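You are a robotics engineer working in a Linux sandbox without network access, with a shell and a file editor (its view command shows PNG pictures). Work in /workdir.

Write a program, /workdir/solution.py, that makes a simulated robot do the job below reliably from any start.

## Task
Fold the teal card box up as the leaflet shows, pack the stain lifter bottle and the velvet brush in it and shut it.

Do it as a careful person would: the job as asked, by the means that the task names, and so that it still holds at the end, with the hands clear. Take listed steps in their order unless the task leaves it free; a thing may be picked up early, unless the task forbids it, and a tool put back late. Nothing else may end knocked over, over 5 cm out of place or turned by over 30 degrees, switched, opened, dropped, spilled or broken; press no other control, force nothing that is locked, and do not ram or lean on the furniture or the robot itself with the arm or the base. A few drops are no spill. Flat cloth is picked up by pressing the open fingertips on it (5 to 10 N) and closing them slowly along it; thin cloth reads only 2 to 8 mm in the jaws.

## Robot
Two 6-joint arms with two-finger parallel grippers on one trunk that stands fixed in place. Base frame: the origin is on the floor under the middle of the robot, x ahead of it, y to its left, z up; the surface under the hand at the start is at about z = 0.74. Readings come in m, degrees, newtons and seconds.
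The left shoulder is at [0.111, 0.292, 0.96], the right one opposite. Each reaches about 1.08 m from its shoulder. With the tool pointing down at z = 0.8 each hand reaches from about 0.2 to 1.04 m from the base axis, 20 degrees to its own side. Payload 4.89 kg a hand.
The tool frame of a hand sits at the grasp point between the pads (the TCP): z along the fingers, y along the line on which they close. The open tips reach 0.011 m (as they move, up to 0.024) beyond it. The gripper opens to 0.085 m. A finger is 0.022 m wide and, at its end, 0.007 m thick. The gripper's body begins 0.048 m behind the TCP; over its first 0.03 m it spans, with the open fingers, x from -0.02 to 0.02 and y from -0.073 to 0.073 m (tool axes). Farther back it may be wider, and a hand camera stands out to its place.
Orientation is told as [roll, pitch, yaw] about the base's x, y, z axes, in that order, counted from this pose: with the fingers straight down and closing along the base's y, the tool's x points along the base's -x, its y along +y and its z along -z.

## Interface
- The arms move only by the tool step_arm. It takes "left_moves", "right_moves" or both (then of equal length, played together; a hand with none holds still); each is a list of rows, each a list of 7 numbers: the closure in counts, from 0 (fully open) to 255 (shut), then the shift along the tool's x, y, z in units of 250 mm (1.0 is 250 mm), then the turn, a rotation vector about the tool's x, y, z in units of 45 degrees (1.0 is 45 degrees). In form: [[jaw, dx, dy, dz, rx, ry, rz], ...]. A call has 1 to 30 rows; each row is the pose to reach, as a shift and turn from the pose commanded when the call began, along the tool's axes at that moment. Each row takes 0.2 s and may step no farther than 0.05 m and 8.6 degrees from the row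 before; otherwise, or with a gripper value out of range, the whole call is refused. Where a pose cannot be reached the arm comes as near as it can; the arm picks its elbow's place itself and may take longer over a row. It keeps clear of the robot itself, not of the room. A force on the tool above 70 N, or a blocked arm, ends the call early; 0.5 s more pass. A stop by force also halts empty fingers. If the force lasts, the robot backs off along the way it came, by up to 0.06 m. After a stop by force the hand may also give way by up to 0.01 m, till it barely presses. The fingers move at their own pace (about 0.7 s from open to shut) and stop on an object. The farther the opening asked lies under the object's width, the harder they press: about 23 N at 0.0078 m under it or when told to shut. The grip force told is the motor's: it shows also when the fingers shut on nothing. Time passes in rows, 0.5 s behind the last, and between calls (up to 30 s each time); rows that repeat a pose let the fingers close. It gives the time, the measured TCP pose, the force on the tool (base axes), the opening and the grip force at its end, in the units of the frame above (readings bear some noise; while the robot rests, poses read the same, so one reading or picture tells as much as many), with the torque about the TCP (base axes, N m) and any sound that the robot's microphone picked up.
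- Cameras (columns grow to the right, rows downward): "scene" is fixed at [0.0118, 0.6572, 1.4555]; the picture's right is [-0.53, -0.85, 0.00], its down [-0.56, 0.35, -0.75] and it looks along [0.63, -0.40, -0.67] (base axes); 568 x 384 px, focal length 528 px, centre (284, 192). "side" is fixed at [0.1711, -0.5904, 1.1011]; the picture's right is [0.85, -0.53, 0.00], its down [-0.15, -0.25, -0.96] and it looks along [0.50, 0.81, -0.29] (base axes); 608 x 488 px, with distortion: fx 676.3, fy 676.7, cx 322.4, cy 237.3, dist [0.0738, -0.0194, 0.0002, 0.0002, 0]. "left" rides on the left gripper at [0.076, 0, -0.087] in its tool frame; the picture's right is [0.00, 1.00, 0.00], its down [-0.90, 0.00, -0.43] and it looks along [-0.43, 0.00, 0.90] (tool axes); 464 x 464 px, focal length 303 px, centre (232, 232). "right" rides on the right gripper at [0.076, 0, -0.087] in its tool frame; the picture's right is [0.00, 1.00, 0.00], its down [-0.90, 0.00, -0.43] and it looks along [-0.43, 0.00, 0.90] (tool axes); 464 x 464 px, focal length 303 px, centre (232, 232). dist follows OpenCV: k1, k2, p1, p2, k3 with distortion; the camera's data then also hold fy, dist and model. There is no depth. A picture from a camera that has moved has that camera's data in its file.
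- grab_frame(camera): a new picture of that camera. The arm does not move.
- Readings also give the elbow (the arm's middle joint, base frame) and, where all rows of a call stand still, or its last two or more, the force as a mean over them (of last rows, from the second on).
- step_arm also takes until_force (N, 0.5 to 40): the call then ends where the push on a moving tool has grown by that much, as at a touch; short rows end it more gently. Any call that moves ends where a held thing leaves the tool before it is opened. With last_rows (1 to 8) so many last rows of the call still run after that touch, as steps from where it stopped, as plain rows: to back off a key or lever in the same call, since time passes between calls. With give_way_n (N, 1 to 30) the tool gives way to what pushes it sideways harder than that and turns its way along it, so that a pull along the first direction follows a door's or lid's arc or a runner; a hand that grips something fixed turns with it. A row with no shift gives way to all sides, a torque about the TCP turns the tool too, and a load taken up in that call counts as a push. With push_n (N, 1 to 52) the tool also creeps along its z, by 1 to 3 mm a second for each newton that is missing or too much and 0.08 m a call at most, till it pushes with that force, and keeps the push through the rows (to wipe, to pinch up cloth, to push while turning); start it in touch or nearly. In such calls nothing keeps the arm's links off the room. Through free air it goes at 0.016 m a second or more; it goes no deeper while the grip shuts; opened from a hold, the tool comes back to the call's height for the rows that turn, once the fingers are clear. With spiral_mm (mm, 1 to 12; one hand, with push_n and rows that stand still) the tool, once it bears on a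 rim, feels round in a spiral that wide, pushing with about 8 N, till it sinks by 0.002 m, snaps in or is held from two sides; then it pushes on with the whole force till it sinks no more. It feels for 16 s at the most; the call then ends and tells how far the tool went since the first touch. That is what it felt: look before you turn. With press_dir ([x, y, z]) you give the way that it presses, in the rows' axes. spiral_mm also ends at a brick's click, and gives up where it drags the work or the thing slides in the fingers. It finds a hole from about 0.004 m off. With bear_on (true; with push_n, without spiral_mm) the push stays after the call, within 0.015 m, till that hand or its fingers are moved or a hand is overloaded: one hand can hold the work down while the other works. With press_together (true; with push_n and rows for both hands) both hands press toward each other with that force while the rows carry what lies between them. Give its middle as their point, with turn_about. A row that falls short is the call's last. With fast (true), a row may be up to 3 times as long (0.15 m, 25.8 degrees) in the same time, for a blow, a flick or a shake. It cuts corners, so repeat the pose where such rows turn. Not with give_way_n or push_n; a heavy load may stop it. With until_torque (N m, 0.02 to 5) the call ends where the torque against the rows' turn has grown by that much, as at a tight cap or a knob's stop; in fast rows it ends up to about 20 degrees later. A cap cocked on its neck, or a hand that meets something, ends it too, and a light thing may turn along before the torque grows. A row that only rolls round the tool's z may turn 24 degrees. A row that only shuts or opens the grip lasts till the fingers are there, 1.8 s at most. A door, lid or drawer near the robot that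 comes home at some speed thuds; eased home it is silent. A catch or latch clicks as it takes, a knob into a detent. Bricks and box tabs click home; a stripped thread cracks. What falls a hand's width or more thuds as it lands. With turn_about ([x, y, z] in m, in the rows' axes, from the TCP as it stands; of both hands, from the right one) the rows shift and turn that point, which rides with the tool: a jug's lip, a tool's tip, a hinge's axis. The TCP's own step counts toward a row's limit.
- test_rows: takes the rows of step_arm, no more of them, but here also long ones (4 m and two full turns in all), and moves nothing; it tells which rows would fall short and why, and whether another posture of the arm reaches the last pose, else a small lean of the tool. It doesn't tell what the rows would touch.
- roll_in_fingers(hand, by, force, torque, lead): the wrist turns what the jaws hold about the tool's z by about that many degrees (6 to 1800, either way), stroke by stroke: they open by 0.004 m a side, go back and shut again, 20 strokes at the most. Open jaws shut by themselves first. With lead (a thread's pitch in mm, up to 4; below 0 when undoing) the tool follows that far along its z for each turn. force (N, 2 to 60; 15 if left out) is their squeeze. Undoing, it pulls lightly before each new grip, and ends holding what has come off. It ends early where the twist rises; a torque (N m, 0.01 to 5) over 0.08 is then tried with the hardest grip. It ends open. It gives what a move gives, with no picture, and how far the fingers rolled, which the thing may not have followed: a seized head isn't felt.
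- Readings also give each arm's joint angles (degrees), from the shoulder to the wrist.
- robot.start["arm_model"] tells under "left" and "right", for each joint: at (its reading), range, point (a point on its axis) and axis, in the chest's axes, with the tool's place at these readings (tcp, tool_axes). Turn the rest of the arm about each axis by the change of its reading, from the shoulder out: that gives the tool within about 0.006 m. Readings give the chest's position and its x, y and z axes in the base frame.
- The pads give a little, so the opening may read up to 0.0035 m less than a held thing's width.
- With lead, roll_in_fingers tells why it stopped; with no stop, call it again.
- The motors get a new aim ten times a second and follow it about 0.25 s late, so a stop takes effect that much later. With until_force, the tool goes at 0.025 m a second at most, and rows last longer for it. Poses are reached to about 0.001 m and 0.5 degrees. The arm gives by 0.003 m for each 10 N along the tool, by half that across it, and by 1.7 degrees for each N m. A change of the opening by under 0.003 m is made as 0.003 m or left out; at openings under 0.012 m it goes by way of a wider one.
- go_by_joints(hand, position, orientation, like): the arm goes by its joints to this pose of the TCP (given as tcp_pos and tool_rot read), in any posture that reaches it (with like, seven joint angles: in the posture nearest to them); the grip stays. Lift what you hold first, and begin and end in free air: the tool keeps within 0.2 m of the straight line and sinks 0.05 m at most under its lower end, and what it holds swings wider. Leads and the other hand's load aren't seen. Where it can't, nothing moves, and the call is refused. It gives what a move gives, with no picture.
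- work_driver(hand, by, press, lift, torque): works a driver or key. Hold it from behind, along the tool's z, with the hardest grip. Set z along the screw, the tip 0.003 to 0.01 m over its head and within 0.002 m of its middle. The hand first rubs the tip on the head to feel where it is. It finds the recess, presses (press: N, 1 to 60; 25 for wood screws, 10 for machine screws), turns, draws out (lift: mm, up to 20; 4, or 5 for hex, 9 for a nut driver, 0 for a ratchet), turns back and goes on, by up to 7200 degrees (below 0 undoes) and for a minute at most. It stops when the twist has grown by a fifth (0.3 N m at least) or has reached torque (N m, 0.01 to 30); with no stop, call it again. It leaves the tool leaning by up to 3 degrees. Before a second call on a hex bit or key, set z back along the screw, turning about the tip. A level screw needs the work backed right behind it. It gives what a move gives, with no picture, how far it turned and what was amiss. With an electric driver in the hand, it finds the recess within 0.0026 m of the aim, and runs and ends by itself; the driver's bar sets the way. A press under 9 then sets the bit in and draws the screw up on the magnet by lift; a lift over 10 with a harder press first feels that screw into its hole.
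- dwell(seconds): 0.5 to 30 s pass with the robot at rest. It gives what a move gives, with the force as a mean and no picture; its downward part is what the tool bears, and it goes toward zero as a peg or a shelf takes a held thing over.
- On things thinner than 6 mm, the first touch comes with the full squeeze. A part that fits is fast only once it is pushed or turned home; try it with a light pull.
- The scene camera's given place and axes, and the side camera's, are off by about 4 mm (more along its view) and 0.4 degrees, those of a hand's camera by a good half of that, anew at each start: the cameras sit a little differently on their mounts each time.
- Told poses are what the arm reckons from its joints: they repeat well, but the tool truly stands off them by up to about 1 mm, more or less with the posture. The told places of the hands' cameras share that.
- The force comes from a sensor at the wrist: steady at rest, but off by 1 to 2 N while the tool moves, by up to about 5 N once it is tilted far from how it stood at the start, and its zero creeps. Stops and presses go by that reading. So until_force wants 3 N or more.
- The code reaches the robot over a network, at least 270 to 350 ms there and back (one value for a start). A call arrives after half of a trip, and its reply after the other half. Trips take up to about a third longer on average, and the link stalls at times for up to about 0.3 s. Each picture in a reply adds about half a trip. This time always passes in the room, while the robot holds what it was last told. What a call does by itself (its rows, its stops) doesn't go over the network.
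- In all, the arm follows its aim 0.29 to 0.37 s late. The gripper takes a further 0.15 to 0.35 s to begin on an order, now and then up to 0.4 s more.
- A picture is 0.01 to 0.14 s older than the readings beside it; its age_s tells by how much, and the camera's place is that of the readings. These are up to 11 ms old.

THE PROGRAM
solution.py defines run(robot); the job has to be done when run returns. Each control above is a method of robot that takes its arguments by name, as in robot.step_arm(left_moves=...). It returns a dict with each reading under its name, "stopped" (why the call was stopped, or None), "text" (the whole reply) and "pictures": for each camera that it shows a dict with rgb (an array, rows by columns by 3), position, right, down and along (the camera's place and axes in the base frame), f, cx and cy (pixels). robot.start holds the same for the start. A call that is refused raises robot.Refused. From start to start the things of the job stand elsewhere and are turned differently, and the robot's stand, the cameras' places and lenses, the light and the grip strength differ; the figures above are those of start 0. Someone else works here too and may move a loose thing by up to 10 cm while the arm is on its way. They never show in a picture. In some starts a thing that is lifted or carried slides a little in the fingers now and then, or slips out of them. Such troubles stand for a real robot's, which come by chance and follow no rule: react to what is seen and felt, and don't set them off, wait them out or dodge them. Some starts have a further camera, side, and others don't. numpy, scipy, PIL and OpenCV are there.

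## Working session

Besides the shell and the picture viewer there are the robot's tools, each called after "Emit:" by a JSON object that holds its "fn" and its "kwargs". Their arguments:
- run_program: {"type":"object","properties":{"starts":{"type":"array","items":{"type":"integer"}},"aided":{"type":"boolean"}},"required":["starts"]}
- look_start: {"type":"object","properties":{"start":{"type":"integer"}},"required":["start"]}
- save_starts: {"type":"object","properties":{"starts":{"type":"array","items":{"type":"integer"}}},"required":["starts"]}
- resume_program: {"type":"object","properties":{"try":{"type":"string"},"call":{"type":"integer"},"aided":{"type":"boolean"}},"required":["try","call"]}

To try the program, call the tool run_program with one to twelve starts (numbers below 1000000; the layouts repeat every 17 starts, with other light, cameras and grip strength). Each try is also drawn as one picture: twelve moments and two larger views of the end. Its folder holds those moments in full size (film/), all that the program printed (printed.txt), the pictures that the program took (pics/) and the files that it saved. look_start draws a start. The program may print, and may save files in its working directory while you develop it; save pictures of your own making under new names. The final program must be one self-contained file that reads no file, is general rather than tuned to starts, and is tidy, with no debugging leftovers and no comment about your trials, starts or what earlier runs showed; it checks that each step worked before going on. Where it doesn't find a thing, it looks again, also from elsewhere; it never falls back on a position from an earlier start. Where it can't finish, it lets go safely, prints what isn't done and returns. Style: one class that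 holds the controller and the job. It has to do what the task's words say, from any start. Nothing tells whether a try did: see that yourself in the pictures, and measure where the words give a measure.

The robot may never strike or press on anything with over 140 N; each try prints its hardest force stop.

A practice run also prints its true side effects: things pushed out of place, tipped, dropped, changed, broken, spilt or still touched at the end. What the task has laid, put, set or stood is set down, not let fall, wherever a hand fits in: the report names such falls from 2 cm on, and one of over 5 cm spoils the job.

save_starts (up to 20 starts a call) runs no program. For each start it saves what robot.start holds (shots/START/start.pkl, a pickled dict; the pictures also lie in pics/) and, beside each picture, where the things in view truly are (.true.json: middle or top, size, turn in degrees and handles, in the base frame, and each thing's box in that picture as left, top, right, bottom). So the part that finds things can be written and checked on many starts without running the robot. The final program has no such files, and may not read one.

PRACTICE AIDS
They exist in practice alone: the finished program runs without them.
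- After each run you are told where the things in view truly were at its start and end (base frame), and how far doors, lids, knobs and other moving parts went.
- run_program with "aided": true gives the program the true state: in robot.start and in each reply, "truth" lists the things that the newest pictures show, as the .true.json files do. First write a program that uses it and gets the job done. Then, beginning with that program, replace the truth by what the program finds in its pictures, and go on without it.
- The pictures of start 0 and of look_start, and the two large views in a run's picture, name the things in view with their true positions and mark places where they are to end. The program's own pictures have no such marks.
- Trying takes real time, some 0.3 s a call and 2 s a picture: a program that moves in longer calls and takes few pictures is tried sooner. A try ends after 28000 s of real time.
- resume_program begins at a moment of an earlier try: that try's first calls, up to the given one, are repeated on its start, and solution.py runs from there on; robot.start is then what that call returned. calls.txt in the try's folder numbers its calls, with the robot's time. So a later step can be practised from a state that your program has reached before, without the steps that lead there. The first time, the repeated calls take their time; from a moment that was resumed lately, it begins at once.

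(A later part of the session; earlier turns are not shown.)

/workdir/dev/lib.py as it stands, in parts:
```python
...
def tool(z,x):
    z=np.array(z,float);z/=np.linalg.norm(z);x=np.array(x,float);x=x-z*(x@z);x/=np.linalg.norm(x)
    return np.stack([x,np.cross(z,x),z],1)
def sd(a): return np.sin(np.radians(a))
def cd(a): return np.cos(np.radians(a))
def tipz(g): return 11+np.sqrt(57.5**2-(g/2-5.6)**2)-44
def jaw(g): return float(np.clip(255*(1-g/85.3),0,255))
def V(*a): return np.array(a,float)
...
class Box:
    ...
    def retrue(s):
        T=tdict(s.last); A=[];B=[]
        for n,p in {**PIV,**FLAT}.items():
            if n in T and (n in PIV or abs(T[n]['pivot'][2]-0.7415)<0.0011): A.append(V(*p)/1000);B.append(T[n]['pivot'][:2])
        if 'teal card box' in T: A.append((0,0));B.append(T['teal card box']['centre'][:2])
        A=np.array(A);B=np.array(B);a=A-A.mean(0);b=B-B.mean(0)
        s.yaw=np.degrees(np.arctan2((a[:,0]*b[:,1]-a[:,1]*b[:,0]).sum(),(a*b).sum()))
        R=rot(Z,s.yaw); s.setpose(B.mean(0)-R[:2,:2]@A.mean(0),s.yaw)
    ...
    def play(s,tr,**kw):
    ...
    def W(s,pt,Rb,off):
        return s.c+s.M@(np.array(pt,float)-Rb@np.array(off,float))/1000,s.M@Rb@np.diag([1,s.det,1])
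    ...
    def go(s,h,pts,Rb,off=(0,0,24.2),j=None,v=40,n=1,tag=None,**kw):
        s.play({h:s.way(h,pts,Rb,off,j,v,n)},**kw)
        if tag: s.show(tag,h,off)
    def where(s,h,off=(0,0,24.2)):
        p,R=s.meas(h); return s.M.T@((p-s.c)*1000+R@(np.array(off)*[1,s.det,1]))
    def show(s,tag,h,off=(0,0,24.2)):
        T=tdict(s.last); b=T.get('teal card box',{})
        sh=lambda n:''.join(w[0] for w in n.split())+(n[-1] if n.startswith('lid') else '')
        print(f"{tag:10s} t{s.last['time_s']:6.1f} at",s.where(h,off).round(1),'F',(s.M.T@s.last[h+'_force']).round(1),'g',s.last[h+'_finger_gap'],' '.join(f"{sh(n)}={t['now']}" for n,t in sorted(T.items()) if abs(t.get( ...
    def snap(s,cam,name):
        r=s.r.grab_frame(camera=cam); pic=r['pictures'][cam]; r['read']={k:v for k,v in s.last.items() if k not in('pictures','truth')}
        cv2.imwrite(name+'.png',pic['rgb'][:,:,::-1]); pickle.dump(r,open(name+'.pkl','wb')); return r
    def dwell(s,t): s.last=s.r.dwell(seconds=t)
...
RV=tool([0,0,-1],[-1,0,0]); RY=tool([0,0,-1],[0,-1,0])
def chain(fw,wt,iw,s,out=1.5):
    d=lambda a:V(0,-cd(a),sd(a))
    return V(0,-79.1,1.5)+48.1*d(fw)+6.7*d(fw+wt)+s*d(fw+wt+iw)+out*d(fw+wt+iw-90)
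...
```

```bash
cd /workdir; D=$(dev/L); cut -c1-230 $D/log.txt | grep -v "^right\|^left_j\|^left_e\|^chest"
```

```text
box [0.6175 0.2674 0.74  ] -176.0350576061821
z15        t 122.5 at [  1.2 -76.2  19.4] F [-0.7 -2.1  8.9] g 0.0091 fw=90.5 iw=120.1 lbe=-10.9 lfe=90.0 ls=87.8 rbe=-25.1 rfe=90.0 rs=87.8 wt=59.2 | [0.618, 0.267, 0.741] -176.0 0
z10        t 124.0 at [  1.4 -76.2  18.7] F [-2.6 -2.8 18.5] g 0.0091 fw=90.5 iw=119.5 lbe=-10.9 lfe=90.0 ls=87.9 rbe=-25.1 rfe=90.0 rs=87.9 wt=60.0 | [0.618, 0.267, 0.741] -176.0 0
z5         t 125.5 at [  1.6 -76.   13.5] F [-1.  -4.1 18.9] g 0.0091 fw=90.5 iw=119.1 lbe=-10.9 lfe=90.0 ls=87.9 rbe=-25.1 rfe=90.0 rs=87.9 wt=60.4 | [0.618, 0.267, 0.741] -176.0 0
z0         t 127.1 at [  1.8 -76.1   8.8] F [ 0.8 -2.5 19.1] g 0.0091 fw=90.5 iw=118.8 lbe=-10.9 lfe=90.0 ls=87.9 rbe=-25.1 rfe=90.0 rs=87.9 wt=60.7 | [0.618, 0.267, 0.741] -176.0 0
z-4        t 128.6 at [  1.7 -76.    4.4] F [-1.7 -4.3 19.1] g 0.0091 fw=90.5 iw=118.7 lbe=-10.9 lfe=90.0 ls=88.0 rbe=-25.1 rfe=90.0 rs=88.0 wt=60.9 | [0.618, 0.267, 0.741] -176.0 0
pinch      t 131.4 at [  1.8 -76.    4.1] F [-0.9 -4.2 19. ] g 0.0091 fw=90.5 iw=118.5 lbe=-10.9 lfe=90.0 ls=88.0 rbe=-25.1 rfe=90.0 rs=88.0 wt=61.0 | [0.618, 0.267, 0.741] -176.0 0
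time_s: 131.4
left_tcp_pos: [0.614, 0.3433, 0.7683]
left_tool_rot: [0.2, -0.2, 4.0]
left_force: [-1.2, 4.1, 19.0]
left_mean force: [-1.54, 4.22, 18.92]
left_torque: [0.08, -0.06, 0.06]
left_finger_gap: 0.0091
left_gripper_force: 16.8
relax      t 132.9 at [  1.7 -75.8   4.1] F [-0.3 -3.9  0.4] g 0.0091 fw=90.5 iw=118.5 lbe=-10.9 lfe=90.0 ls=88.0 rbe=-25.1 rfe=90.0 rs=88.0 wt=61.0 | [0.618, 0.267, 0.741] -176.0 0
open       t 135.2 at [  1.5 -74.8   4.6] F [ 0.   1.3 -0.4] g 0.0308 fw=89.1 iw=111.2 lbe=-10.9 lfe=89.5 ls=87.8 rbe=-25.1 rfe=89.5 rs=87.9 wt=50.8 | [0.618, 0.268, 0.741] -176.0 0
out        t 137.4 at [  0.  -75.1  81.2] F [-0.9 -0.4 -0.5] g 0.0304 fw=51.9 iw=73.0 lbe=-10.9 lfe=88.0 ls=83.5 rbe=-25.1 rfe=88.7 rs=86.9 wt=34.5 | [0.618, 0.269, 0.741] -176.0 0
```

```bash
cd /workdir; cat > dev/e11.py <<'E'
def run(robot):
    c=Box(robot); F,B=c.F,c.B; c.jaw[F]=255
    g=18; ol=(0,g/2+7,tipz(g)); P=lambda a,b:V(0,-79.1-a,b)
    c.go(F,[P(70,68)],RV,ol,j=jaw(g),tag='straddle')
    c.go(F,[P(r*cd(t)+k,1.5+r*sd(t)) for t,r,k in zip(np.linspace(58,100,7),np.linspace(84,81,7),np.linspace(12,3,7))]+[chain(87,t*0.25,t*0.75,31) for t in (55,65,75,85,93)],RV,ol,tag='level')
    for y,z in ((-45,50),(-43,44),(-42,38),(-42,33)):
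        c.go(F,[[0,y,z]],RV,ol,n=3,tag=f'z{z}')
    c.dwell(2); c.show('held',F,ol); c.snap('side','r1')
    c.go(F,[[0,-43,54]],RV,ol,n=4,tag='eased')
    g=42; ol=(0,g/2+7,tipz(g)); oi=(0,g/2,tipz(g))
    tr=[c.W([0,-43,54],RV,(0,gg/2+7,tipz(gg)))+(jaw(gg),) for gg in (24,30,36,42,42,42)]
    c.play({F:tr}); c.show('wide',F,oi)
    c.go(F,[[0,-50,42],[0,-51,32]],RV,oi,n=2,tag='down'); c.snap('side','r2')
    for gg,mid,z in ((32,-71,26),(22,-73.5,22),(12,-75.5,20),(0,-75.7,20)):
        c.go(F,[[0,mid,z]],RV,(0,0,tipz(max(gg,9.7))),j=jaw(gg),n=4,tag=f'g{gg}')
    c.dwell(1); c.show('pinch',F); c.snap('side','r3')
    c.go(F,[[0,-75.7,20]],RV,j=jaw(30),n=4,tag='open')
    c.go(F,[[0,-75.7,80]],RV,tag='out'); c.snap('side','r4'); c.snap('scene','r5')
E
cat dev/lib.py dev/e11.py > solution.py; sed -n 33,37p runs/014_start4/calls.txt
```

```text
33 89.2 s step_arm
34 92.0 s dwell
35 93.9 s step_arm
36 94.2 s grab_frame
37 97.7 s step_arm
```

Emit:
{"fn": "resume_program", "kwargs": {"try": "014_start4", "call": 35, "aided": true}}

```text
start 4: the program ran to its end; ended at 137 s after 25 calls; force stops 0; side effects: care box is still touched; picture: runs/017_start4/film.png
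truly, at the start (base frame, m): teal card box middle [0.632, 0.276, 0.741], turned -175.0 degrees; stain lifter bottle middle [0.557, 0.537, 0.75], turned 8.0 degrees; teal card box inside top [0.632, 0.274, 0.743], turned -175.0 degrees; velvet brush middle [0.729, -0.105, 0.751], turned 94.0 degrees; teal card box right front ear middle [0.507, 0.369, 0.741], turned to -0.0 degrees (shut 90.0, open 0.0); teal card box inner wall middle [0.617, 0.433, 0.741], turned to 0.0 degrees (shut 90.0, open 0.0); teal card box wall top middle [0.62, 0.406, 0.741], turned to -0.0 degrees (shut 90.0, open 0.0); teal card box front wall middle [0.622, 0.379, 0.741], turned to -0.0 degrees (shut 90.0, open 0.0); teal card box lid flap middle [0.66, -0.018, 0.741], turned to 0.0 degrees (shut 90.0, open 0.0); scrap tray middle [0.535, 0.715, 0.755], turned -90.0 degrees; teal card box right lid wing middle [0.546, 0.063, 0.741], turned to 0.0 degrees (shut 90.0, open 0.0); teal card box right side middle [0.517, 0.265, 0.741], turned to 0.0 degrees (shut 90.0, open 0.0); teal card box lid middle [0.651, 0.075, 0.741], turned to 0.0 degrees (shut 90.0, open 0.0); teal card box right back ear middle [0.527, 0.163, 0.741], turned to 0.0 degrees (shut 90.0, open 0.0); teal card box back wall middle [0.642, 0.173, 0.741], turned to -0.0 degrees (shut 90.0, open 0.0); teal card box left lid wing middle [0.756, 0.082, 0.741], turned to 0.0 degrees (shut 90.0, open 0.0)
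truly, at the end (base frame, m): teal card box middle [0.618, 0.273, 0.741], turned -176.0 degrees; stain lifter bottle middle [0.557, 0.537, 0.75], turned 8.0 degrees; teal card box inside top [0.618, 0.271, 0.743], turned -176.0 degrees; velvet brush middle [0.729, -0.105, 0.751], turned 94.0 degrees; teal card box back wall middle [0.625, 0.17, 0.741], turned to 0.0 degrees (shut 90.0, open 0.0); teal card box inner wall middle [0.613, 0.359, 0.796], turned to 68.5 degrees (shut 90.0, open 0.0); teal card box wall top middle [0.611, 0.381, 0.784], turned to 34.4 degrees (shut 90.0, open 0.0); teal card box front wall middle [0.612, 0.366, 0.761], turned to 53.4 degrees (shut 90.0, open 0.0); teal card box right front ear middle [0.55, 0.345, 0.767], turned to 89.0 degrees (shut 90.0, open 0.0); teal card box left front ear middle [0.678, 0.354, 0.769], turned to 88.5 degrees (shut 90.0, open 0.0); teal card box left back ear middle [0.724, 0.177, 0.765], turned to -10.9 degrees (shut 90.0, open 0.0); teal card box right back ear middle [0.521, 0.167, 0.765], turned to -25.1 degrees (shut 90.0, open 0.0); teal card box right side middle [0.526, 0.267, 0.766], turned to 86.9 degrees (shut 90.0, open 0.0); teal card box left side middle [0.712, 0.279, 0.766], turned to 83.5 degrees (shut 90.0, open 0.0); teal card box lid middle [0.631, 0.072, 0.741], turned to -0.0 degrees (shut 90.0, open 0.0); teal card box right lid wing middle [0.526, 0.063, 0.742], turned to 0.1 degrees (shut 90.0, open 0.0)
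truly, parts that move: teal card box right front ear turns from 90 (shut) to 0 (open) degrees: -0 at the start, -53.4 to 159.3 on the way, 89 at the end; teal card box inner wall turns from 90 (shut) to 0 (open) degrees: 0 at the start, 0 to 118.6 on the way, 68.5 at the end; teal card box wall top turns from 90 (shut) to 0 (open) degrees: -0 at the start, -0 to 61 on the way, 34.4 at the end; teal card box front wall turns from 90 (shut) to 0 (open) degrees: -0 at the start, -0 to 93.8 on the way, 53.4 at the end; teal card box lid flap turns from 90 (shut) to 0 (open) degrees: 0 at the start, 0 to 0 on the way, 0 at the end; teal card box right lid wing turns from 90 (shut) to 0 (open) degrees: 0 at the start, 0 to 0.2 on the way, 0.1 at the end; teal card box right side turns from 90 (shut) to 0 (open) degrees: 0 at the start, 0 to 153.2 on the way, 86.9 at the end; teal card box lid turns from 90 (shut) to 0 (open) degrees: 0 at the start, -0.7 to 0 on the way, -0 at the end
```

```bash
cd /workdir; D=$(dev/L); cut -c1-200 $D/log.txt | sed 's/lbe=[^ ]* //;s/rbe=[^ ]* //'
```

```text
box [0.6178 0.2663 0.74  ] -176.419680857704
straddle   t  97.2 at [  -0.2 -149.    68.4] F [-0.3 -0.  -0.5] g 0.0178 fw=47.0 iw=21.9 lfe=91.3 ls=79.9 rfe=90.6 rs=82.7 wt=3.4 | [0.618, 0.267, 0.741] -176.0 0
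level      t 100.5 at [  0.  -48.   59.6] F [-2.9  0.4  5.4] g 0.0178 fw=91.3 iw=64.6 lfe=95.4 ls=79.8 rfe=97.9 rs=82.5 wt=17.6 | [0.618, 0.267, 0.741] -176.0 0
z50        t 102.0 at [  0.2 -45.2  56.2] F [-5.3 -1.7 14.6] g 0.0185 fw=92.6 iw=70.4 lfe=104.0 ls=79.8 rfe=109.7 rs=82.3 wt=18.0 | [0.618, 0.267, 0.741] -176.0 0
z44        t 103.5 at [  0.3 -44.4  54.9] F [-8.3 -3.6 26. ] g 0.0196 fw=93.8 iw=63.0 lfe=111.1 ls=80.0 rfe=125.1 rs=81.8 wt=26.1 | [0.618, 0.267, 0.741] -176.0 0
z38        t 105.6 at [  0.4 -43.1  53.9] F [-11.1  -4.8  38.4] g 0.0192 fw=93.4 iw=46.9 lfe=113.7 ls=81.7 rfe=120.1 rs=81.6 wt=42.0 | [0.618, 0.267, 0.741] -177.0 0
z33        t 107.1 at [  0.5 -42.6  53. ] F [-13.2  -5.2  48.9] g 0.0203 fw=93.1 iw=40.2 lfe=114.6 ls=82.6 rfe=121.0 rs=82.5 wt=48.8 | [0.618, 0.267, 0.741] -177.0 0
held       t 110.0 at [  0.7 -43.1  52.2] F [-12.8  -5.5  47. ] g 0.0203 fw=92.5 iw=33.1 lfe=115.5 ls=84.1 rfe=121.9 rs=84.1 wt=57.0 | [0.618, 0.267, 0.741] -177.0 0
  stop: stopped in row 4 (left hand): the held thing left the tool; the commanded pose is now the measured one
eased      t 113.6 at [  1.  -43.2  55.3] F [1.6 0.1 3.8] g 0.0168 fw=90.3 iw=44.2 lfe=93.8 ls=83.8 rfe=92.8 rs=84.9 wt=45.8 | [0.619, 0.267, 0.741] -177.0 0
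wide       t 115.8 at [ -0.2 -49.7  53.9] F [-1.3  0.5  1.2] g 0.0423 fw=78.4 iw=56.0 lfe=91.3 ls=83.5 rfe=90.7 rs=84.9 wt=47.6 | [0.619, 0.267, 0.741] -177.0 0
down       t 117.5 at [ -0.2 -50.8  32.2] F [-1.3  1.7  3.7] g 0.0427 fw=83.3 iw=74.0 lfe=89.1 ls=88.6 rfe=89.1 rs=88.6 wt=58.0 | [0.619, 0.267, 0.741] -177.0 0
  stop: stopped in row 4 (left hand): the held thing left the tool; the commanded pose is now the measured one
g32        t 121.2 at [ -0.1 -70.6  26.8] F [-0.8  0.3  2.6] g 0.0329 fw=86.2 iw=79.4 lfe=89.2 ls=87.6 rfe=89.2 rs=87.7 wt=60.3 | [0.619, 0.269, 0.741] -177.0 0
  stop: stopped in row 4 (left hand): the held thing left the tool; the commanded pose is now the measured one
g22        t 124.4 at [  0.1 -73.7  24. ] F [-1.3  0.   4.7] g 0.022 fw=89.2 iw=94.7 lfe=90.5 ls=87.0 rfe=90.0 rs=87.3 wt=60.0 | [0.619, 0.27, 0.741] -177.0 0
g12        t 127.1 at [  0.6 -74.8  21.7] F [-1.6  0.7  3.4] g 0.0133 fw=89.6 iw=110.3 lfe=89.6 ls=87.8 rfe=89.6 rs=87.8 wt=61.0 | [0.619, 0.267, 0.741] -177.0 0
g0         t 129.4 at [ -0.2 -76.2  20.7] F [ 0.2 -0.6  3. ] g 0.0091 fw=90.5 iw=118.6 lfe=90.0 ls=88.0 rfe=90.0 rs=88.0 wt=60.9 | [0.619, 0.266, 0.741] -176.0 0
pinch      t 131.2 at [ -0.2 -76.2  21. ] F [-0.4 -0.1  3.7] g 0.0091 fw=90.5 iw=118.6 lfe=90.0 ls=88.0 rfe=90.0 rs=88.0 wt=60.9 | [0.619, 0.266, 0.741] -176.0 0
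open       t 133.8 at [ -0.1 -75.7  20.7] F [-1.   1.8  1.3] g 0.0308 fw=88.2 iw=103.6 lfe=89.4 ls=87.8 rfe=89.4 rs=87.9 wt=51.4 | [0.618, 0.268, 0.741] -176.0 0
out        t 135.9 at [ -0.2 -75.9  80.6] F [-0.3  0.2 -0.1] g 0.0304 fw=53.4 iw=68.5 lfe=88.5 ls=83.5 rfe=89.0 rs=86.9 wt=34.4 | [0.618, 0.273, 0.741] -176.0 0
```

```bash
cd /workdir; cat > dev/e12.py <<'E'
def run(robot):
    c=Box(robot); F,B=c.F,c.B; c.jaw[F]=255
    RH=tool([0,-sd(35),-cd(35)],[-1,0,0]); oh=(0,7,24.2)
    c.go(B,[[0,50,20],[62,20,75],[62,-72,62]],RH,oh,tag='above')
    for z in (52,47,42,37,33):
        c.go(B,[[62,-72,z]],RH,oh,n=3,tag=f'z{z}')
    c.dwell(2); c.show('press',B,oh); c.snap('side','r3')
    c.go(B,[[62,-72,62]],RH,oh,n=3,tag='eased')
    c.go(B,[[62,20,75]],RH,oh)
    w=c.where(F)
    c.go(F,[w],RV,j=jaw(30),n=4,tag='open')
    c.go(F,[[0,-75.7,80]],RV,tag='out'); c.snap('side','r4'); c.snap('scene','r5')
E
cat dev/lib.py dev/e12.py > solution.py
```

```text
(no output)
```

Emit:
{"fn": "resume_program", "kwargs": {"try": "015_start4", "call": 49, "aided": true}}

```text
start 4: the program ran to its end; ended at 143 s after 14 calls; force stops 0; side effects: care box front is still touched; care box inner is still touched; picture: runs/018_start4/film.png
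truly, at the start (base frame, m): teal card box middle [0.632, 0.276, 0.741], turned -175.0 degrees; stain lifter bottle middle [0.557, 0.537, 0.75], turned 8.0 degrees; teal card box inside top [0.632, 0.274, 0.743], turned -175.0 degrees; velvet brush middle [0.729, -0.105, 0.751], turned 94.0 degrees; teal card box right front ear middle [0.507, 0.369, 0.741], turned to -0.0 degrees (shut 90.0, open 0.0); teal card box inner wall middle [0.617, 0.433, 0.741], turned to 0.0 degrees (shut 90.0, open 0.0); teal card box wall top middle [0.62, 0.406, 0.741], turned to -0.0 degrees (shut 90.0, open 0.0); teal card box front wall middle [0.622, 0.379, 0.741], turned to -0.0 degrees (shut 90.0, open 0.0); teal card box lid flap middle [0.66, -0.018, 0.741], turned to 0.0 degrees (shut 90.0, open 0.0); scrap tray middle [0.535, 0.715, 0.755], turned -90.0 degrees; teal card box right lid wing middle [0.546, 0.063, 0.741], turned to 0.0 degrees (shut 90.0, open 0.0); teal card box right side middle [0.517, 0.265, 0.741], turned to 0.0 degrees (shut 90.0, open 0.0); teal card box lid middle [0.651, 0.075, 0.741], turned to 0.0 degrees (shut 90.0, open 0.0); teal card box right back ear middle [0.527, 0.163, 0.741], turned to 0.0 degrees (shut 90.0, open 0.0); teal card box back wall middle [0.642, 0.173, 0.741], turned to -0.0 degrees (shut 90.0, open 0.0); teal card box left lid wing middle [0.756, 0.082, 0.741], turned to 0.0 degrees (shut 90.0, open 0.0)
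truly, at the end (base frame, m): teal card box middle [0.614, 0.28, 0.785], turned -176.0 degrees; stain lifter bottle middle [0.557, 0.537, 0.75], turned 8.0 degrees; teal card box inside top [0.614, 0.278, 0.786], turned -176.0 degrees; velvet brush middle [0.729, -0.105, 0.751], turned 94.0 degrees; teal card box wall top middle [0.61, 0.35, 0.849], turned to 41.7 degrees (shut 90.0, open 0.0); teal card box inner wall middle [0.611, 0.334, 0.832], turned to 97.2 degrees (shut 90.0, open 0.0); teal card box front wall middle [0.61, 0.355, 0.823], turned to 85.9 degrees (shut 90.0, open 0.0); teal card box left side middle [0.707, 0.281, 0.808], turned to 87.7 degrees (shut 90.0, open 0.0); teal card box right front ear middle [0.547, 0.346, 0.823], turned to 89.2 degrees (shut 90.0, open 0.0); teal card box left back ear middle [0.718, 0.182, 0.789], turned to -10.9 degrees (shut 90.0, open 0.0); teal card box back wall middle [0.621, 0.179, 0.766], turned to 1.9 degrees (shut 90.0, open 0.0); teal card box right side middle [0.522, 0.27, 0.808], turned to 87.7 degrees (shut 90.0, open 0.0); teal card box right back ear middle [0.517, 0.171, 0.789], turned to -25.1 degrees (shut 90.0, open 0.0); teal card box left lid wing middle [0.732, 0.085, 0.754], turned to 0.1 degrees (shut 90.0, open 0.0); teal card box lid middle [0.627, 0.082, 0.754], turned to 2.1 degrees (shut 90.0, open 0.0); teal card box right lid wing middle [0.522, 0.072, 0.754], turned to 0.2 degrees (shut 90.0, open 0.0)
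truly, parts that move: teal card box right front ear turns from 90 (shut) to 0 (open) degrees: -0 at the start, -0 to 90 on the way, 89.2 at the end; teal card box inner wall turns from 90 (shut) to 0 (open) degrees: 0 at the start, 0 to 120.7 on the way, 97.2 at the end; teal card box wall top turns from 90 (shut) to 0 (open) degrees: -0 at the start, -0 to 60.2 on the way, 41.7 at the end; teal card box front wall turns from 90 (shut) to 0 (open) degrees: -0 at the start, -0 to 90.6 on the way, 85.9 at the end; teal card box lid flap turns from 90 (shut) to 0 (open) degrees: 0 at the start, 0 to 0 on the way, 0 at the end; teal card box right lid wing turns from 90 (shut) to 0 (open) degrees: 0 at the start, 0 to 0.2 on the way, 0.2 at the end; teal card box right side turns from 90 (shut) to 0 (open) degrees: 0 at the start, 0 to 88 on the way, 87.7 at the end; teal card box lid turns from 90 (shut) to 0 (open) degrees: 0 at the start, -0.6 to 2.1 on the way, 2.1 at the end
```

```bash
cd /workdir; D=$(dev/L); cut -c1-200 $D/log.txt | sed 's/lbe=[^ ]* //;s/rbe=[^ ]* //'
```

```text
box [0.6175 0.2674 0.74  ] -176.0350576061821
above      t 123.3 at [ 65.1 -66.7  63.8] F [-1.5 19.8  4. ] g 0.0 bw=-1.6 fw=90.5 iw=120.0 lfe=90.0 ls=87.8 rfe=90.0 rs=87.8 wt=59.4 | [0.619, 0.27, 0.745] -175.0 2
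z52        t 124.8 at [ 66.7 -66.9  59.2] F [-2.8 20.7 13.2] g 0.0 bw=-1.6 fw=90.5 iw=119.7 lfe=90.0 ls=87.9 rfe=90.0 rs=87.9 wt=59.7 | [0.619, 0.27, 0.744] -175.0 2
z47        t 126.3 at [ 66.3 -67.1  53.7] F [-0.1 19.6 10.7] g 0.0 bw=-1.6 fw=90.5 iw=119.5 lfe=90.0 ls=87.9 rfe=90.0 rs=87.9 wt=59.9 | [0.618, 0.27, 0.744] -175.0 2
z42        t 127.8 at [ 66.1 -67.1  48.8] F [-1.2 20.5 12.4] g 0.0 bw=-1.6 fw=90.5 iw=119.5 lfe=90.0 ls=87.9 rfe=90.0 rs=87.9 wt=60.0 | [0.618, 0.27, 0.744] -175.0 2
z37        t 129.3 at [ 66.4 -67.1  44.5] F [-2.2 20.7 11.4] g 0.0 bw=-1.6 fw=90.5 iw=119.4 lfe=90.0 ls=87.9 rfe=90.0 rs=87.9 wt=60.0 | [0.618, 0.27, 0.744] -175.0 2
z33        t 130.8 at [ 66.5 -67.   40.6] F [-1.8 20.2 12.5] g 0.0 bw=-1.6 fw=90.5 iw=119.3 lfe=90.0 ls=87.9 rfe=90.0 rs=87.9 wt=60.2 | [0.618, 0.27, 0.744] -175.0 2
press      t 133.6 at [ 66.5 -67.1  40.5] F [-1.9 20.2 12.9] g 0.0 bw=-1.6 fw=90.5 iw=119.3 lfe=90.0 ls=87.9 rfe=90.0 rs=88.0 wt=60.2 | [0.618, 0.271, 0.743] -175.0 2
eased      t 135.7 at [ 65.  -66.4  54. ] F [ -0.5  20.  -11.2] g 0.0 bw=-1.6 fw=90.5 iw=119.3 lfe=90.0 ls=87.9 rfe=90.0 rs=88.0 wt=60.2 | [0.622, 0.27, 0.749] -175.0 3
open       t 139.7 at [  0.2 -74.1  20.5] F [-0.1 -0.1  0.1] g 0.0308 fw=87.2 iw=100.4 lfe=89.3 ls=87.7 rfe=89.3 rs=87.7 wt=45.7 | [0.615, 0.274, 0.741] -177.0 0
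out        t 141.6 at [ -0.8 -74.7  81.5] F [-0.1  0.2 -0.7] g 0.0301 bw=1.9 fw=85.9 iw=97.3 lfe=89.2 ls=87.7 ld=2.1 rfe=89.2 rs=87.7 wt=41.7 | [0.614, 0.28, 0.785] -176.0 11
```

```bash
cd /workdir; cat > dev/e11.py <<'E'
def run(robot):
    c=Box(robot); F,B=c.F,c.B; c.jaw[F]=255
    c.go(F,[[0,-160,110]],RV)
    for sg in (1,-1):
        c.go(F,[[sg*110,-50,110],[sg*110,-50,32]],RV,(sg*11,0,24.2)); c.go(F,[[sg*90,-50,32]],RV,(sg*11,0,24.2),v=7,tag='nudge')
        c.go(F,[[sg*110,-50,32],[sg*110,-50,110]],RV,(sg*11,0,24.2),tag='nudged')
    c.go(F,[[0,-160,110]],RV); c.retrue()
    g=15; ol=(0,g/2+7,tipz(g)); P=lambda a,b:V(0,-79.1-a,b)
    c.go(F,[P(70,68)],RV,ol,j=jaw(g),tag='straddle')
    c.go(F,[P(r*cd(t)+k,1.5+r*sd(t)) for t,r,k in zip(np.linspace(58,98,7),np.linspace(84,81,7),np.linspace(12,3,7))]+[chain(84,t*0.25,t*0.75,31) for t in (55,65,75,85,95)],RV,ol,tag='level')
    for y,z in ((-49,50),(-47,44),(-46,38),(-45,33)):
        c.go(F,[[0,y,z]],RV,ol,n=3,tag=f'z{z}')
    c.dwell(2); c.show('held',F,ol); c.dwell(3); c.show('held',F,ol); c.snap('side','r1')
    c.go(F,[[0,-46,52]],RV,ol,n=4,tag='eased')
    g=42; ol=(0,g/2+7,tipz(g)); oi=(0,g/2,tipz(g))
    tr=[c.W([0,-44,52],RV,(0,gg/2+7,tipz(gg)))+(jaw(gg),) for gg in (24,30,36,42,42,42)]
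    c.play({F:tr}); c.show('wide',F,oi)
    c.go(F,[[0,-50,42],[0,-51,32]],RV,oi,n=2,tag='down'); c.snap('side','r2')
    for gg,mid,z in ((32,-71,26),(22,-73.5,22),(12,-75.5,20),(0,-75.7,20)):
        c.go(F,[[0,mid,z]],RV,(0,0,tipz(max(gg,9.7))),j=jaw(gg),n=4,tag=f'g{gg}')
    c.dwell(1); c.show('pinch',F); c.snap('side','r3')
    c.go(F,[[0,-75.7,20]],RV,j=jaw(40),n=4,tag='open')
    c.go(F,[[0,-75.7,80]],RV,tag='out'); c.snap('side','r4'); c.snap('scene','r5')
E
cat dev/lib.py dev/e11.py > solution.py
```

```text
(no output)
```

Emit:
{"fn": "resume_program", "kwargs": {"try": "014_start4", "call": 35, "aided": true}}

```text
start 4: the program ran to its end; ended at 156 s after 33 calls; force stops 0; side effects: care box is still touched; picture: runs/019_start4/film.png
truly, at the start (base frame, m): teal card box middle [0.632, 0.276, 0.741], turned -175.0 degrees; stain lifter bottle middle [0.557, 0.537, 0.75], turned 8.0 degrees; teal card box inside top [0.632, 0.274, 0.743], turned -175.0 degrees; velvet brush middle [0.729, -0.105, 0.751], turned 94.0 degrees; teal card box right front ear middle [0.507, 0.369, 0.741], turned to -0.0 degrees (shut 90.0, open 0.0); teal card box inner wall middle [0.617, 0.433, 0.741], turned to 0.0 degrees (shut 90.0, open 0.0); teal card box wall top middle [0.62, 0.406, 0.741], turned to -0.0 degrees (shut 90.0, open 0.0); teal card box front wall middle [0.622, 0.379, 0.741], turned to -0.0 degrees (shut 90.0, open 0.0); teal card box lid flap middle [0.66, -0.018, 0.741], turned to 0.0 degrees (shut 90.0, open 0.0); scrap tray middle [0.535, 0.715, 0.755], turned -90.0 degrees; teal card box right lid wing middle [0.546, 0.063, 0.741], turned to 0.0 degrees (shut 90.0, open 0.0); teal card box right side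 middle [0.517, 0.265, 0.741], turned to 0.0 degrees (shut 90.0, open 0.0); teal card box lid middle [0.651, 0.075, 0.741], turned to 0.0 degrees (shut 90.0, open 0.0); teal card box right back ear middle [0.527, 0.163, 0.741], turned to 0.0 degrees (shut 90.0, open 0.0); teal card box back wall middle [0.642, 0.173, 0.741], turned to -0.0 degrees (shut 90.0, open 0.0); teal card box left lid wing middle [0.756, 0.082, 0.741], turned to 0.0 degrees (shut 90.0, open 0.0)
truly, at the end (base frame, m): teal card box middle [0.617, 0.274, 0.741], turned -176.0 degrees; stain lifter bottle middle [0.557, 0.537, 0.75], turned 8.0 degrees; teal card box inside top [0.617, 0.272, 0.743], turned -176.0 degrees; velvet brush middle [0.729, -0.105, 0.751], turned 94.0 degrees; teal card box back wall middle [0.624, 0.171, 0.741], turned to 0.0 degrees (shut 90.0, open 0.0); teal card box inner wall middle [0.612, 0.361, 0.796], turned to 65.8 degrees (shut 90.0, open 0.0); teal card box wall top middle [0.611, 0.382, 0.783], turned to 37.5 degrees (shut 90.0, open 0.0); teal card box front wall middle [0.612, 0.368, 0.761], turned to 52.2 degrees (shut 90.0, open 0.0); teal card box right front ear middle [0.549, 0.346, 0.767], turned to 88.6 degrees (shut 90.0, open 0.0); teal card box left front ear middle [0.678, 0.354, 0.769], turned to 88.4 degrees (shut 90.0, open 0.0); teal card box left back ear middle [0.723, 0.178, 0.765], turned to -10.9 degrees (shut 90.0, open 0.0); teal card box right back ear middle [0.52, 0.168, 0.765], turned to -25.0 degrees (shut 90.0, open 0.0); teal card box right side middle [0.525, 0.268, 0.766], turned to 86.9 degrees (shut 90.0, open 0.0); teal card box left side middle [0.711, 0.28, 0.766], turned to 83.5 degrees (shut 90.0, open 0.0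); teal card box lid middle [0.63, 0.073, 0.741], turned to -0.0 degrees (shut 90.0, open 0.0); teal card box right lid wing middle [0.525, 0.063, 0.742], turned to 0.1 degrees (shut 90.0, open 0.0)
truly, parts that move: teal card box right front ear turns from 90 (shut) to 0 (open) degrees: -0 at the start, -0 to 103.3 on the way, 88.6 at the end; teal card box inner wall turns from 90 (shut) to 0 (open) degrees: 0 at the start, 0 to 113.6 on the way, 65.8 at the end; teal card box wall top turns from 90 (shut) to 0 (open) degrees: -0 at the start, -0 to 68.9 on the way, 37.5 at the end; teal card box front wall turns from 90 (shut) to 0 (open) degrees: -0 at the start, -0 to 91.1 on the way, 52.2 at the end; teal card box lid flap turns from 90 (shut) to 0 (open) degrees: 0 at the start, 0 to 0 on the way, 0 at the end; teal card box right lid wing turns from 90 (shut) to 0 (open) degrees: 0 at the start, 0 to 0.1 on the way, 0.1 at the end; teal card box right side turns from 90 (shut) to 0 (open) degrees: 0 at the start, 0 to 91.9 on the way, 86.9 at the end; teal card box lid turns from 90 (shut) to 0 (open) degrees: 0 at the start, -0.5 to 0 on the way, -0 at the end
```

```bash
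cd /workdir; D=$(dev/L); cut -c1-200 $D/log.txt | sed 's/lbe=[^ ]* //;s/rbe=[^ ]* //'
```

```text
box [0.6178 0.2663 0.74  ] -176.419680857704
nudge      t 101.0 at [ 92.  -49.8  32.2] F [ 5.5  2.2 -0.6] g 0.0 fw=47.0 iw=21.9 lfe=91.3 ls=91.9 rfe=90.6 rs=82.7 wt=3.4 | [0.618, 0.267, 0.741] -176.0 0
nudged     t 102.5 at [110.6 -50.1 110. ] F [-0.6  0.2 -0.6] g 0.0 fw=47.0 iw=21.9 lfe=91.3 ls=83.5 rfe=90.6 rs=82.7 wt=3.4 | [0.618, 0.267, 0.741] -176.0 0
nudge      t 106.9 at [-91.5 -49.7  32.1] F [-6.4  0.6  0.7] g 0.0 fw=47.0 iw=21.9 lfe=91.3 ls=83.5 rfe=90.6 rs=91.9 wt=3.4 | [0.618, 0.267, 0.741] -176.0 0
nudged     t 108.5 at [-109.5  -49.7  109.8] F [-0.5  0.3 -0.7] g 0.0 fw=47.0 iw=21.9 lfe=91.3 ls=83.5 rfe=90.6 rs=86.9 wt=3.4 | [0.618, 0.267, 0.741] -176.0 0
straddle   t 112.3 at [  -0.1 -149.4   68.5] F [-0.4  0.2 -0.3] g 0.0147 fw=47.0 iw=21.9 lfe=91.2 ls=83.5 rfe=90.6 rs=86.9 wt=3.4 | [0.618, 0.267, 0.741] -176.0 0
level      t 115.6 at [  0.5 -49.7  60.5] F [-0.8  1.   5.8] g 0.015 fw=90.5 iw=64.5 lfe=91.2 ls=83.5 rfe=90.6 rs=86.9 wt=16.6 | [0.618, 0.267, 0.741] -176.0 0
z50        t 117.1 at [  0.5 -48.9  56.8] F [-2.9 -1.1 14.7] g 0.015 fw=90.6 iw=72.6 lfe=91.3 ls=83.5 rfe=90.7 rs=86.9 wt=17.9 | [0.618, 0.267, 0.741] -176.0 0
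z44        t 118.6 at [  0.5 -47.5  55. ] F [-7.6 -1.8 25.7] g 0.0161 fw=90.8 iw=64.8 lfe=92.8 ls=83.5 rfe=95.0 rs=86.7 wt=30.7 | [0.618, 0.267, 0.741] -176.0 0
z38        t 120.8 at [  0.6 -49.4  50.3] F [ -6.6 -10.4  31.1] g 0.0199 fw=91.1 iw=47.4 lfe=96.2 ls=84.3 rfe=103.3 rs=86.5 wt=55.1 | [0.618, 0.267, 0.741] -176.0 0
z33        t 123.2 at [  1.1 -44.4  35.2] F [1.  1.6 6. ] g 0.0185 fw=86.6 iw=61.1 lfe=89.2 ls=86.8 rfe=89.3 rs=86.9 wt=68.9 | [0.618, 0.267, 0.741] -177.0 0
held       t 126.0 at [  0.7 -43.6  35.4] F [-0.1  2.   4.5] g 0.0171 fw=86.3 iw=62.6 lfe=89.2 ls=86.9 rfe=89.2 rs=86.9 wt=67.4 | [0.618, 0.267, 0.741] -177.0 0
held       t 129.8 at [  0.7 -43.7  35.4] F [-0.5  2.1  4.6] g 0.0171 fw=86.2 iw=62.6 lfe=89.2 ls=86.9 rfe=89.2 rs=86.9 wt=67.4 | [0.618, 0.267, 0.741] -176.0 0
eased      t 132.0 at [ -0.3 -45.5  53.4] F [-0.3  0.8  2.4] g 0.0143 fw=73.7 iw=52.6 lfe=87.0 ls=84.4 rfe=89.0 rs=86.9 wt=54.7 | [0.618, 0.267, 0.741] -176.0 0
wide       t 134.1 at [ -0.  -50.3  52.9] F [-0.5  2.1  2.4] g 0.0427 fw=70.5 iw=54.7 lfe=86.8 ls=85.1 rfe=89.0 rs=86.9 wt=55.1 | [0.618, 0.267, 0.741] -176.0 0
down       t 136.4 at [  0.5 -50.2  35.7] F [-2.8  1.6  9.8] g 0.0413 fw=80.2 iw=80.2 lfe=89.0 ls=89.6 rfe=89.0 rs=89.6 wt=49.1 | [0.618, 0.267, 0.741] -177.0 0
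  stop: stopped in row 4 (left hand): the held thing left the tool; the commanded pose is now the measured one
g32        t 140.2 at [  0.6 -70.6  26.6] F [1.  2.4 1.9] g 0.0318 fw=85.2 iw=86.0 lfe=89.3 ls=89.2 rfe=89.3 rs=89.2 wt=55.9 | [0.618, 0.268, 0.741] -176.0 0
  stop: stopped in row 4 (left hand): the held thing left the tool; the commanded pose is now the measured one
g22        t 143.5 at [  0.1 -72.9  23.7] F [0.5 1.8 3.2] g 0.0227 fw=88.2 iw=90.2 lfe=89.4 ls=87.2 rfe=89.4 rs=87.2 wt=64.3 | [0.618, 0.269, 0.741] -176.0 0
g12        t 146.2 at [  0.3 -75.2  21.3] F [-0.8 -0.1  4.2] g 0.0133 fw=89.4 iw=106.2 lfe=89.7 ls=87.9 rfe=89.7 rs=87.9 wt=65.8 | [0.618, 0.268, 0.741] -176.0 0
g0         t 148.3 at [  0.3 -75.6  20.7] F [ 0.3 -0.2  2. ] g 0.0091 fw=90.2 iw=113.4 lfe=89.7 ls=88.2 rfe=89.7 rs=88.2 wt=66.5 | [0.618, 0.266, 0.741] -177.0 0
pinch      t 150.1 at [  0.4 -75.6  21. ] F [ 0.2 -0.2  1.8] g 0.0091 fw=90.2 iw=113.6 lfe=89.7 ls=88.2 rfe=89.7 rs=88.2 wt=66.3 | [0.618, 0.266, 0.741] -177.0 0
open       t 153.9 at [ -0.4 -76.2  20.9] F [-0.1  1.3  1.1] g 0.0403 fw=86.6 iw=91.6 lfe=89.3 ls=87.9 rfe=89.3 rs=87.9 wt=52.8 | [0.617, 0.271, 0.741] -177.0 0
out        t 155.2 at [ -1.4 -75.8  80.6] F [-0.7  0.6 -0.3] g 0.0403 fw=52.2 iw=65.8 lfe=88.4 ls=83.6 rfe=88.6 rs=86.9 wt=37.5 | [0.617, 0.274, 0.741] -176.0 0
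```

```bash
cd /workdir; sed -n 28,33p runs/014_start4/calls.txt; cat > dev/e13.py <<'E'
def run(robot):
    c=Box(robot); F,B=c.F,c.B; c.jaw[F]=255
    P=lambda a,b:V(0,-79.1-a,b); of=(-11,0,24.2)
    c.go(F,[P(110,80)],RY,of)
    for sg in (1,-1):
        c.go(F,[[sg*110,-50,80],[sg*110,-50,32],[sg*91,-50,32]],RV,(sg*11,0,24.2))
        c.go(F,[[sg*110,-50,32],[sg*110,-50,80]],RV,(sg*11,0,24.2),tag='nudged')
    c.go(F,[P(110,80),P(106,2)],RY,of); c.retrue()
    arc=lambda t,r=90,d=12:P(r*cd(t),max(2,1.5+r*sd(t)-d))
    c.go(F,[arc(t) for t in np.linspace(8,45,6)]+[P(48,58)]+[chain(f,7,28,15) for f in (55,65,75,85)],RY,of,tag='up')
    c.go(F,[chain(89,12,32,15),chain(90,20,35,15)],RY,of,n=2,tag='over')
    c.go(F,[chain(90,35,45,14),chain(90,45,45,13)],RY,of,n=2,tag='level')
    for y,z in ((-61,47),(-61,41),(-61,36),(-61,32)):
        c.go(F,[[0,y,z]],RY,of,n=3,tag=f'z{z}')
    c.dwell(2); c.show('held',F,of); c.dwell(3); c.show('held',F,of); c.snap('side','r1')
    c.go(F,[[0,-61,54],[0,-70,70],[0,-85,95]],RY,of,n=2,tag='eased')
    g=42; ol=(0,g/2+7,tipz(g)); oi=(0,g/2,tipz(g))
    c.go(F,[[0,-95,90]],RV,ol,j=jaw(g),tag='wide')
    c.go(F,[chain(f,w,i,28) for f,w,i in ((52,50,25),(65,55,30),(75,58,35),(82,60,40))],RV,ol,n=2,tag='level')
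    c.go(F,[[0,-50,42],[0,-51,32]],RV,oi,n=2,tag='down'); c.snap('side','r2')
    for gg,mid,z in ((32,-71,26),(22,-73.5,22),(12,-75.5,20),(0,-75.7,20)):
        c.go(F,[[0,mid,z]],RV,(0,0,tipz(max(gg,9.7))),j=jaw(gg),n=4,tag=f'g{gg}')
    c.dwell(1); c.show('pinch',F); c.snap('side','r3')
    c.go(F,[[0,-75.7,20]],RV,j=jaw(40),n=4,tag='open')
    c.go(F,[[0,-75.7,80]],RV,tag='out'); c.snap('side','r4'); c.snap('scene','r5')
E
cat dev/lib.py dev/e13.py > solution.py
```

```text
28 73.3 s step_arm
29 77.2 s step_arm
30 80.8 s step_arm
31 82.6 s dwell
32 85.1 s step_arm
33 89.2 s step_arm
```

Emit:
{"fn": "resume_program", "kwargs": {"try": "014_start4", "call": 32, "aided": true}}

```text
start 4: the program ran to its end; ended at 154 s after 31 calls; force stops 0; side effects: care box is still touched; picture: runs/020_start4/film.png
truly, at the start (base frame, m): teal card box middle [0.632, 0.276, 0.741], turned -175.0 degrees; stain lifter bottle middle [0.557, 0.537, 0.75], turned 8.0 degrees; teal card box inside top [0.632, 0.274, 0.743], turned -175.0 degrees; velvet brush middle [0.729, -0.105, 0.751], turned 94.0 degrees; teal card box right front ear middle [0.507, 0.369, 0.741], turned to -0.0 degrees (shut 90.0, open 0.0); teal card box inner wall middle [0.617, 0.433, 0.741], turned to 0.0 degrees (shut 90.0, open 0.0); teal card box wall top middle [0.62, 0.406, 0.741], turned to -0.0 degrees (shut 90.0, open 0.0); teal card box front wall middle [0.622, 0.379, 0.741], turned to -0.0 degrees (shut 90.0, open 0.0); teal card box lid flap middle [0.66, -0.018, 0.741], turned to 0.0 degrees (shut 90.0, open 0.0); scrap tray middle [0.535, 0.715, 0.755], turned -90.0 degrees; teal card box right lid wing middle [0.546, 0.063, 0.741], turned to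 0.0 degrees (shut 90.0, open 0.0); teal card box right side middle [0.517, 0.265, 0.741], turned to 0.0 degrees (shut 90.0, open 0.0); teal card box lid middle [0.651, 0.075, 0.741], turned to 0.0 degrees (shut 90.0, open 0.0); teal card box right back ear middle [0.527, 0.163, 0.741], turned to 0.0 degrees (shut 90.0, open 0.0); teal card box back wall middle [0.642, 0.173, 0.741], turned to -0.0 degrees (shut 90.0, open 0.0); teal card box left lid wing middle [0.756, 0.082, 0.741], turned to 0.0 degrees (shut 90.0, open 0.0)
truly, at the end (base frame, m): teal card box middle [0.619, 0.265, 0.741], turned -177.0 degrees; stain lifter bottle middle [0.557, 0.537, 0.75], turned 8.0 degrees; teal card box inside top [0.619, 0.263, 0.743], turned -177.0 degrees; velvet brush middle [0.729, -0.105, 0.751], turned 94.0 degrees; teal card box back wall middle [0.624, 0.162, 0.742], turned to 0.4 degrees (shut 90.0, open 0.0); teal card box inner wall middle [0.614, 0.379, 0.79], turned to 80.4 degrees (shut 90.0, open 0.0); teal card box wall top middle [0.613, 0.389, 0.767], turned to 11.0 degrees (shut 90.0, open 0.0); teal card box front wall middle [0.614, 0.365, 0.753], turned to 29.4 degrees (shut 90.0, open 0.0); teal card box right front ear middle [0.552, 0.337, 0.767], turned to 90.7 degrees (shut 90.0, open 0.0); teal card box left front ear middle [0.681, 0.343, 0.769], turned to 91.3 degrees (shut 90.0, open 0.0); teal card box right side middle [0.526, 0.26, 0.766], turned to 86.4 degrees (shut 90.0, open 0.0); teal card box left side middle [0.713, 0.27, 0.765], turned to 83.4 degrees (shut 90.0, open 0.0); teal card box left back ear middle [0.724, 0.168, 0.765], turned to -10.9 degrees (shut 90.0, open 0.0); teal card box right back ear middle [0.52, 0.16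, 0.765], turned to -25.1 degrees (shut 90.0, open 0.0); teal card box lid middle [0.629, 0.064, 0.742], turned to -0.4 degrees (shut 90.0, open 0.0); teal card box right lid wing middle [0.524, 0.056, 0.742], turned to 0.1 degrees (shut 90.0, open 0.0)
truly, parts that move: teal card box right front ear turns from 90 (shut) to 0 (open) degrees: -0 at the start, -53.4 to 159.3 on the way, 90.7 at the end; teal card box inner wall turns from 90 (shut) to 0 (open) degrees: 0 at the start, 0 to 144.5 on the way, 80.4 at the end; teal card box wall top turns from 90 (shut) to 0 (open) degrees: -0 at the start, -0 to 23.2 on the way, 11 at the end; teal card box front wall turns from 90 (shut) to 0 (open) degrees: -0 at the start, -0 to 76.4 on the way, 29.4 at the end; teal card box lid flap turns from 90 (shut) to 0 (open) degrees: 0 at the start, 0 to 0 on the way, 0 at the end; teal card box right lid wing turns from 90 (shut) to 0 (open) degrees: 0 at the start, 0 to 0.2 on the way, 0.1 at the end; teal card box right side turns from 90 (shut) to 0 (open) degrees: 0 at the start, 0 to 153.2 on the way, 86.4 at the end; teal card box lid turns from 90 (shut) to 0 (open) degrees: 0 at the start, -0.7 to 0 on the way, -0.4 at the end
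```

```bash
cd /workdir; D=$(dev/L); cut -c1-200 $D/log.txt | sed 's/lbe=[^ ]* //;s/rbe=[^ ]* //'
```

```text
box [0.6178 0.2661 0.74  ] -176.42853470052646
nudged     t  91.9 at [110.4 -50.3  80. ] F [-0.6  0.7 -0.7] g 0.0 fw=0.8 lfe=91.3 ls=83.5 rfe=90.6 rs=82.7 wt=3.2 | [0.618, 0.266, 0.741] -176.0 0
nudged     t  96.3 at [-109.3  -50.1   80.6] F [-0.   0.7 -0.7] g 0.0 fw=0.8 lfe=91.3 ls=83.5 rfe=90.6 rs=86.9 wt=3.2 | [0.618, 0.267, 0.741] -176.0 0
up         t 103.1 at [  0.6 -76.6  71.9] F [-1.7 -1.9  3.5] g 0.0 fw=66.3 iw=58.8 lfe=91.3 ls=83.5 rfe=90.6 rs=86.9 wt=16.0 | [0.618, 0.267, 0.741] -176.0 0
over       t 104.8 at [  1.  -64.9  68.1] F [-1.9 -0.8  4.3] g 0.0 fw=74.9 iw=64.6 lfe=91.3 ls=83.5 rfe=90.6 rs=86.9 wt=16.0 | [0.618, 0.267, 0.741] -176.0 0
level      t 106.5 at [  0.8 -60.5  58.6] F [-0.2 -0.8  4.3] g 0.0 fw=76.4 iw=82.4 lfe=91.3 ls=83.5 rfe=90.6 rs=86.9 wt=16.0 | [0.618, 0.267, 0.741] -176.0 0
z47        t 108.0 at [  1.  -61.2  54. ] F [-3.7 -2.9 16. ] g 0.0 fw=75.0 iw=93.4 lfe=91.0 ls=83.5 rfe=90.6 rs=86.9 wt=16.4 | [0.618, 0.267, 0.741] -176.0 0
z41        t 109.6 at [  1.2 -61.5  52.5] F [-6.1 -2.6 25.4] g 0.0 fw=74.3 iw=100.5 lfe=87.9 ls=87.3 rfe=89.7 rs=87.8 wt=18.1 | [0.618, 0.267, 0.741] -176.0 0
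z36        t 111.1 at [  1.3 -61.5  52.1] F [-9.4 -2.6 37.5] g 0.0 fw=74.2 iw=101.0 lfe=88.0 ls=87.6 rfe=89.4 rs=88.1 wt=18.4 | [0.618, 0.267, 0.741] -177.0 0
z32        t 112.6 at [  1.4 -61.5  51.6] F [-11.9  -2.2  47.4] g 0.0 fw=74.2 iw=101.1 lfe=88.1 ls=88.3 rfe=89.2 rs=88.7 wt=19.8 | [0.618, 0.267, 0.741] -177.0 0
held       t 115.4 at [  1.6 -61.   51.2] F [-10.8  -1.7  46.2] g 0.0 fw=74.3 iw=101.1 lfe=88.5 ls=89.5 rfe=88.6 rs=89.6 wt=22.3 | [0.618, 0.267, 0.741] -177.0 0
held       t 119.2 at [  1.8 -61.1  51.2] F [-10.   -1.3  46. ] g 0.0 fw=74.3 iw=101.0 lfe=88.6 ls=89.6 rfe=88.6 rs=89.6 wt=22.5 | [0.618, 0.267, 0.741] -177.0 0
eased      t 121.8 at [  0.4 -84.5  95.1] F [-0.3  0.7 -0.6] g 0.0 fw=40.9 iw=59.2 lfe=88.4 ls=83.5 rfe=88.5 rs=86.9 wt=10.0 | [0.618, 0.267, 0.741] -177.0 0
wide       t 125.2 at [  0.5 -94.8  89.8] F [-0.5  0.6 -0.4] g 0.0413 fw=40.9 iw=59.2 lfe=88.4 ls=83.5 rfe=88.5 rs=86.9 wt=10.0 | [0.618, 0.267, 0.741] -177.0 0
level      t 127.7 at [  0.2 -53.   54.5] F [-1.3 -1.6  2.4] g 0.042 fw=40.9 iw=83.2 lfe=88.4 ls=83.5 rfe=88.5 rs=86.9 wt=13.7 | [0.618, 0.267, 0.741] -177.0 0
down       t 129.9 at [  0.6 -54.1  41.1] F [-6.3 -9.  22.4] g 0.0458 fw=36.7 iw=106.9 lfe=87.6 ls=90.7 rfe=87.2 rs=90.8 wt=19.8 | [0.618, 0.267, 0.741] -177.0 0
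g32        t 132.2 at [  0.9 -78.5  40.8] F [ -8.9 -19.2  35. ] g 0.0388 fw=36.4 iw=107.0 lfe=88.6 ls=90.8 rfe=88.6 rs=90.9 wt=19.9 | [0.618, 0.267, 0.741] -177.0 0
g22        t 133.9 at [  1.  -82.7  41.1] F [-10.7 -24.   44.4] g 0.0301 fw=36.3 iw=106.1 lfe=91.0 ls=90.9 rfe=90.9 rs=90.9 wt=20.9 | [0.619, 0.267, 0.741] -177.0 0
g12        t 140.4 at [  1.6 -86.3  41. ] F [-11.5 -27.7  48.8] g 0.0199 fw=35.7 iw=106.2 lfe=94.8 ls=92.0 rfe=94.7 rs=92.0 wt=22.7 | [0.619, 0.266, 0.741] -177.0 0
g0         t 146.9 at [  2.3 -86.   40. ] F [ -8.4 -28.5  46.8] g 0.0199 fw=34.3 iw=106.2 lfe=94.8 ls=92.0 rfe=94.8 rs=92.0 wt=23.2 | [0.619, 0.265, 0.741] -177.0 0
pinch      t 148.7 at [  0.3 -75.4  21.1] F [-1.1  1.5  1.4] g 0.0 fw=32.1 iw=144.5 lfe=91.5 ls=83.4 rfe=91.6 rs=86.5 wt=19.1 | [0.619, 0.265, 0.741] -177.0 0
open       t 151.7 at [  0.8 -75.6  21.4] F [0.7 0.7 2.9] g 0.0399 fw=13.4 iw=140.0 lfe=91.3 ls=83.4 rfe=90.7 rs=86.4 wt=16.0 | [0.619, 0.265, 0.741] -177.0 0
out        t 153.0 at [  0.8 -75.4  80.5] F [-0.3 -0.3 -0.1] g 0.0399 fw=29.4 iw=80.6 lfe=91.3 ls=83.4 rfe=90.7 rs=86.4 wt=11.0 | [0.619, 0.265, 0.741] -177.0 0
```

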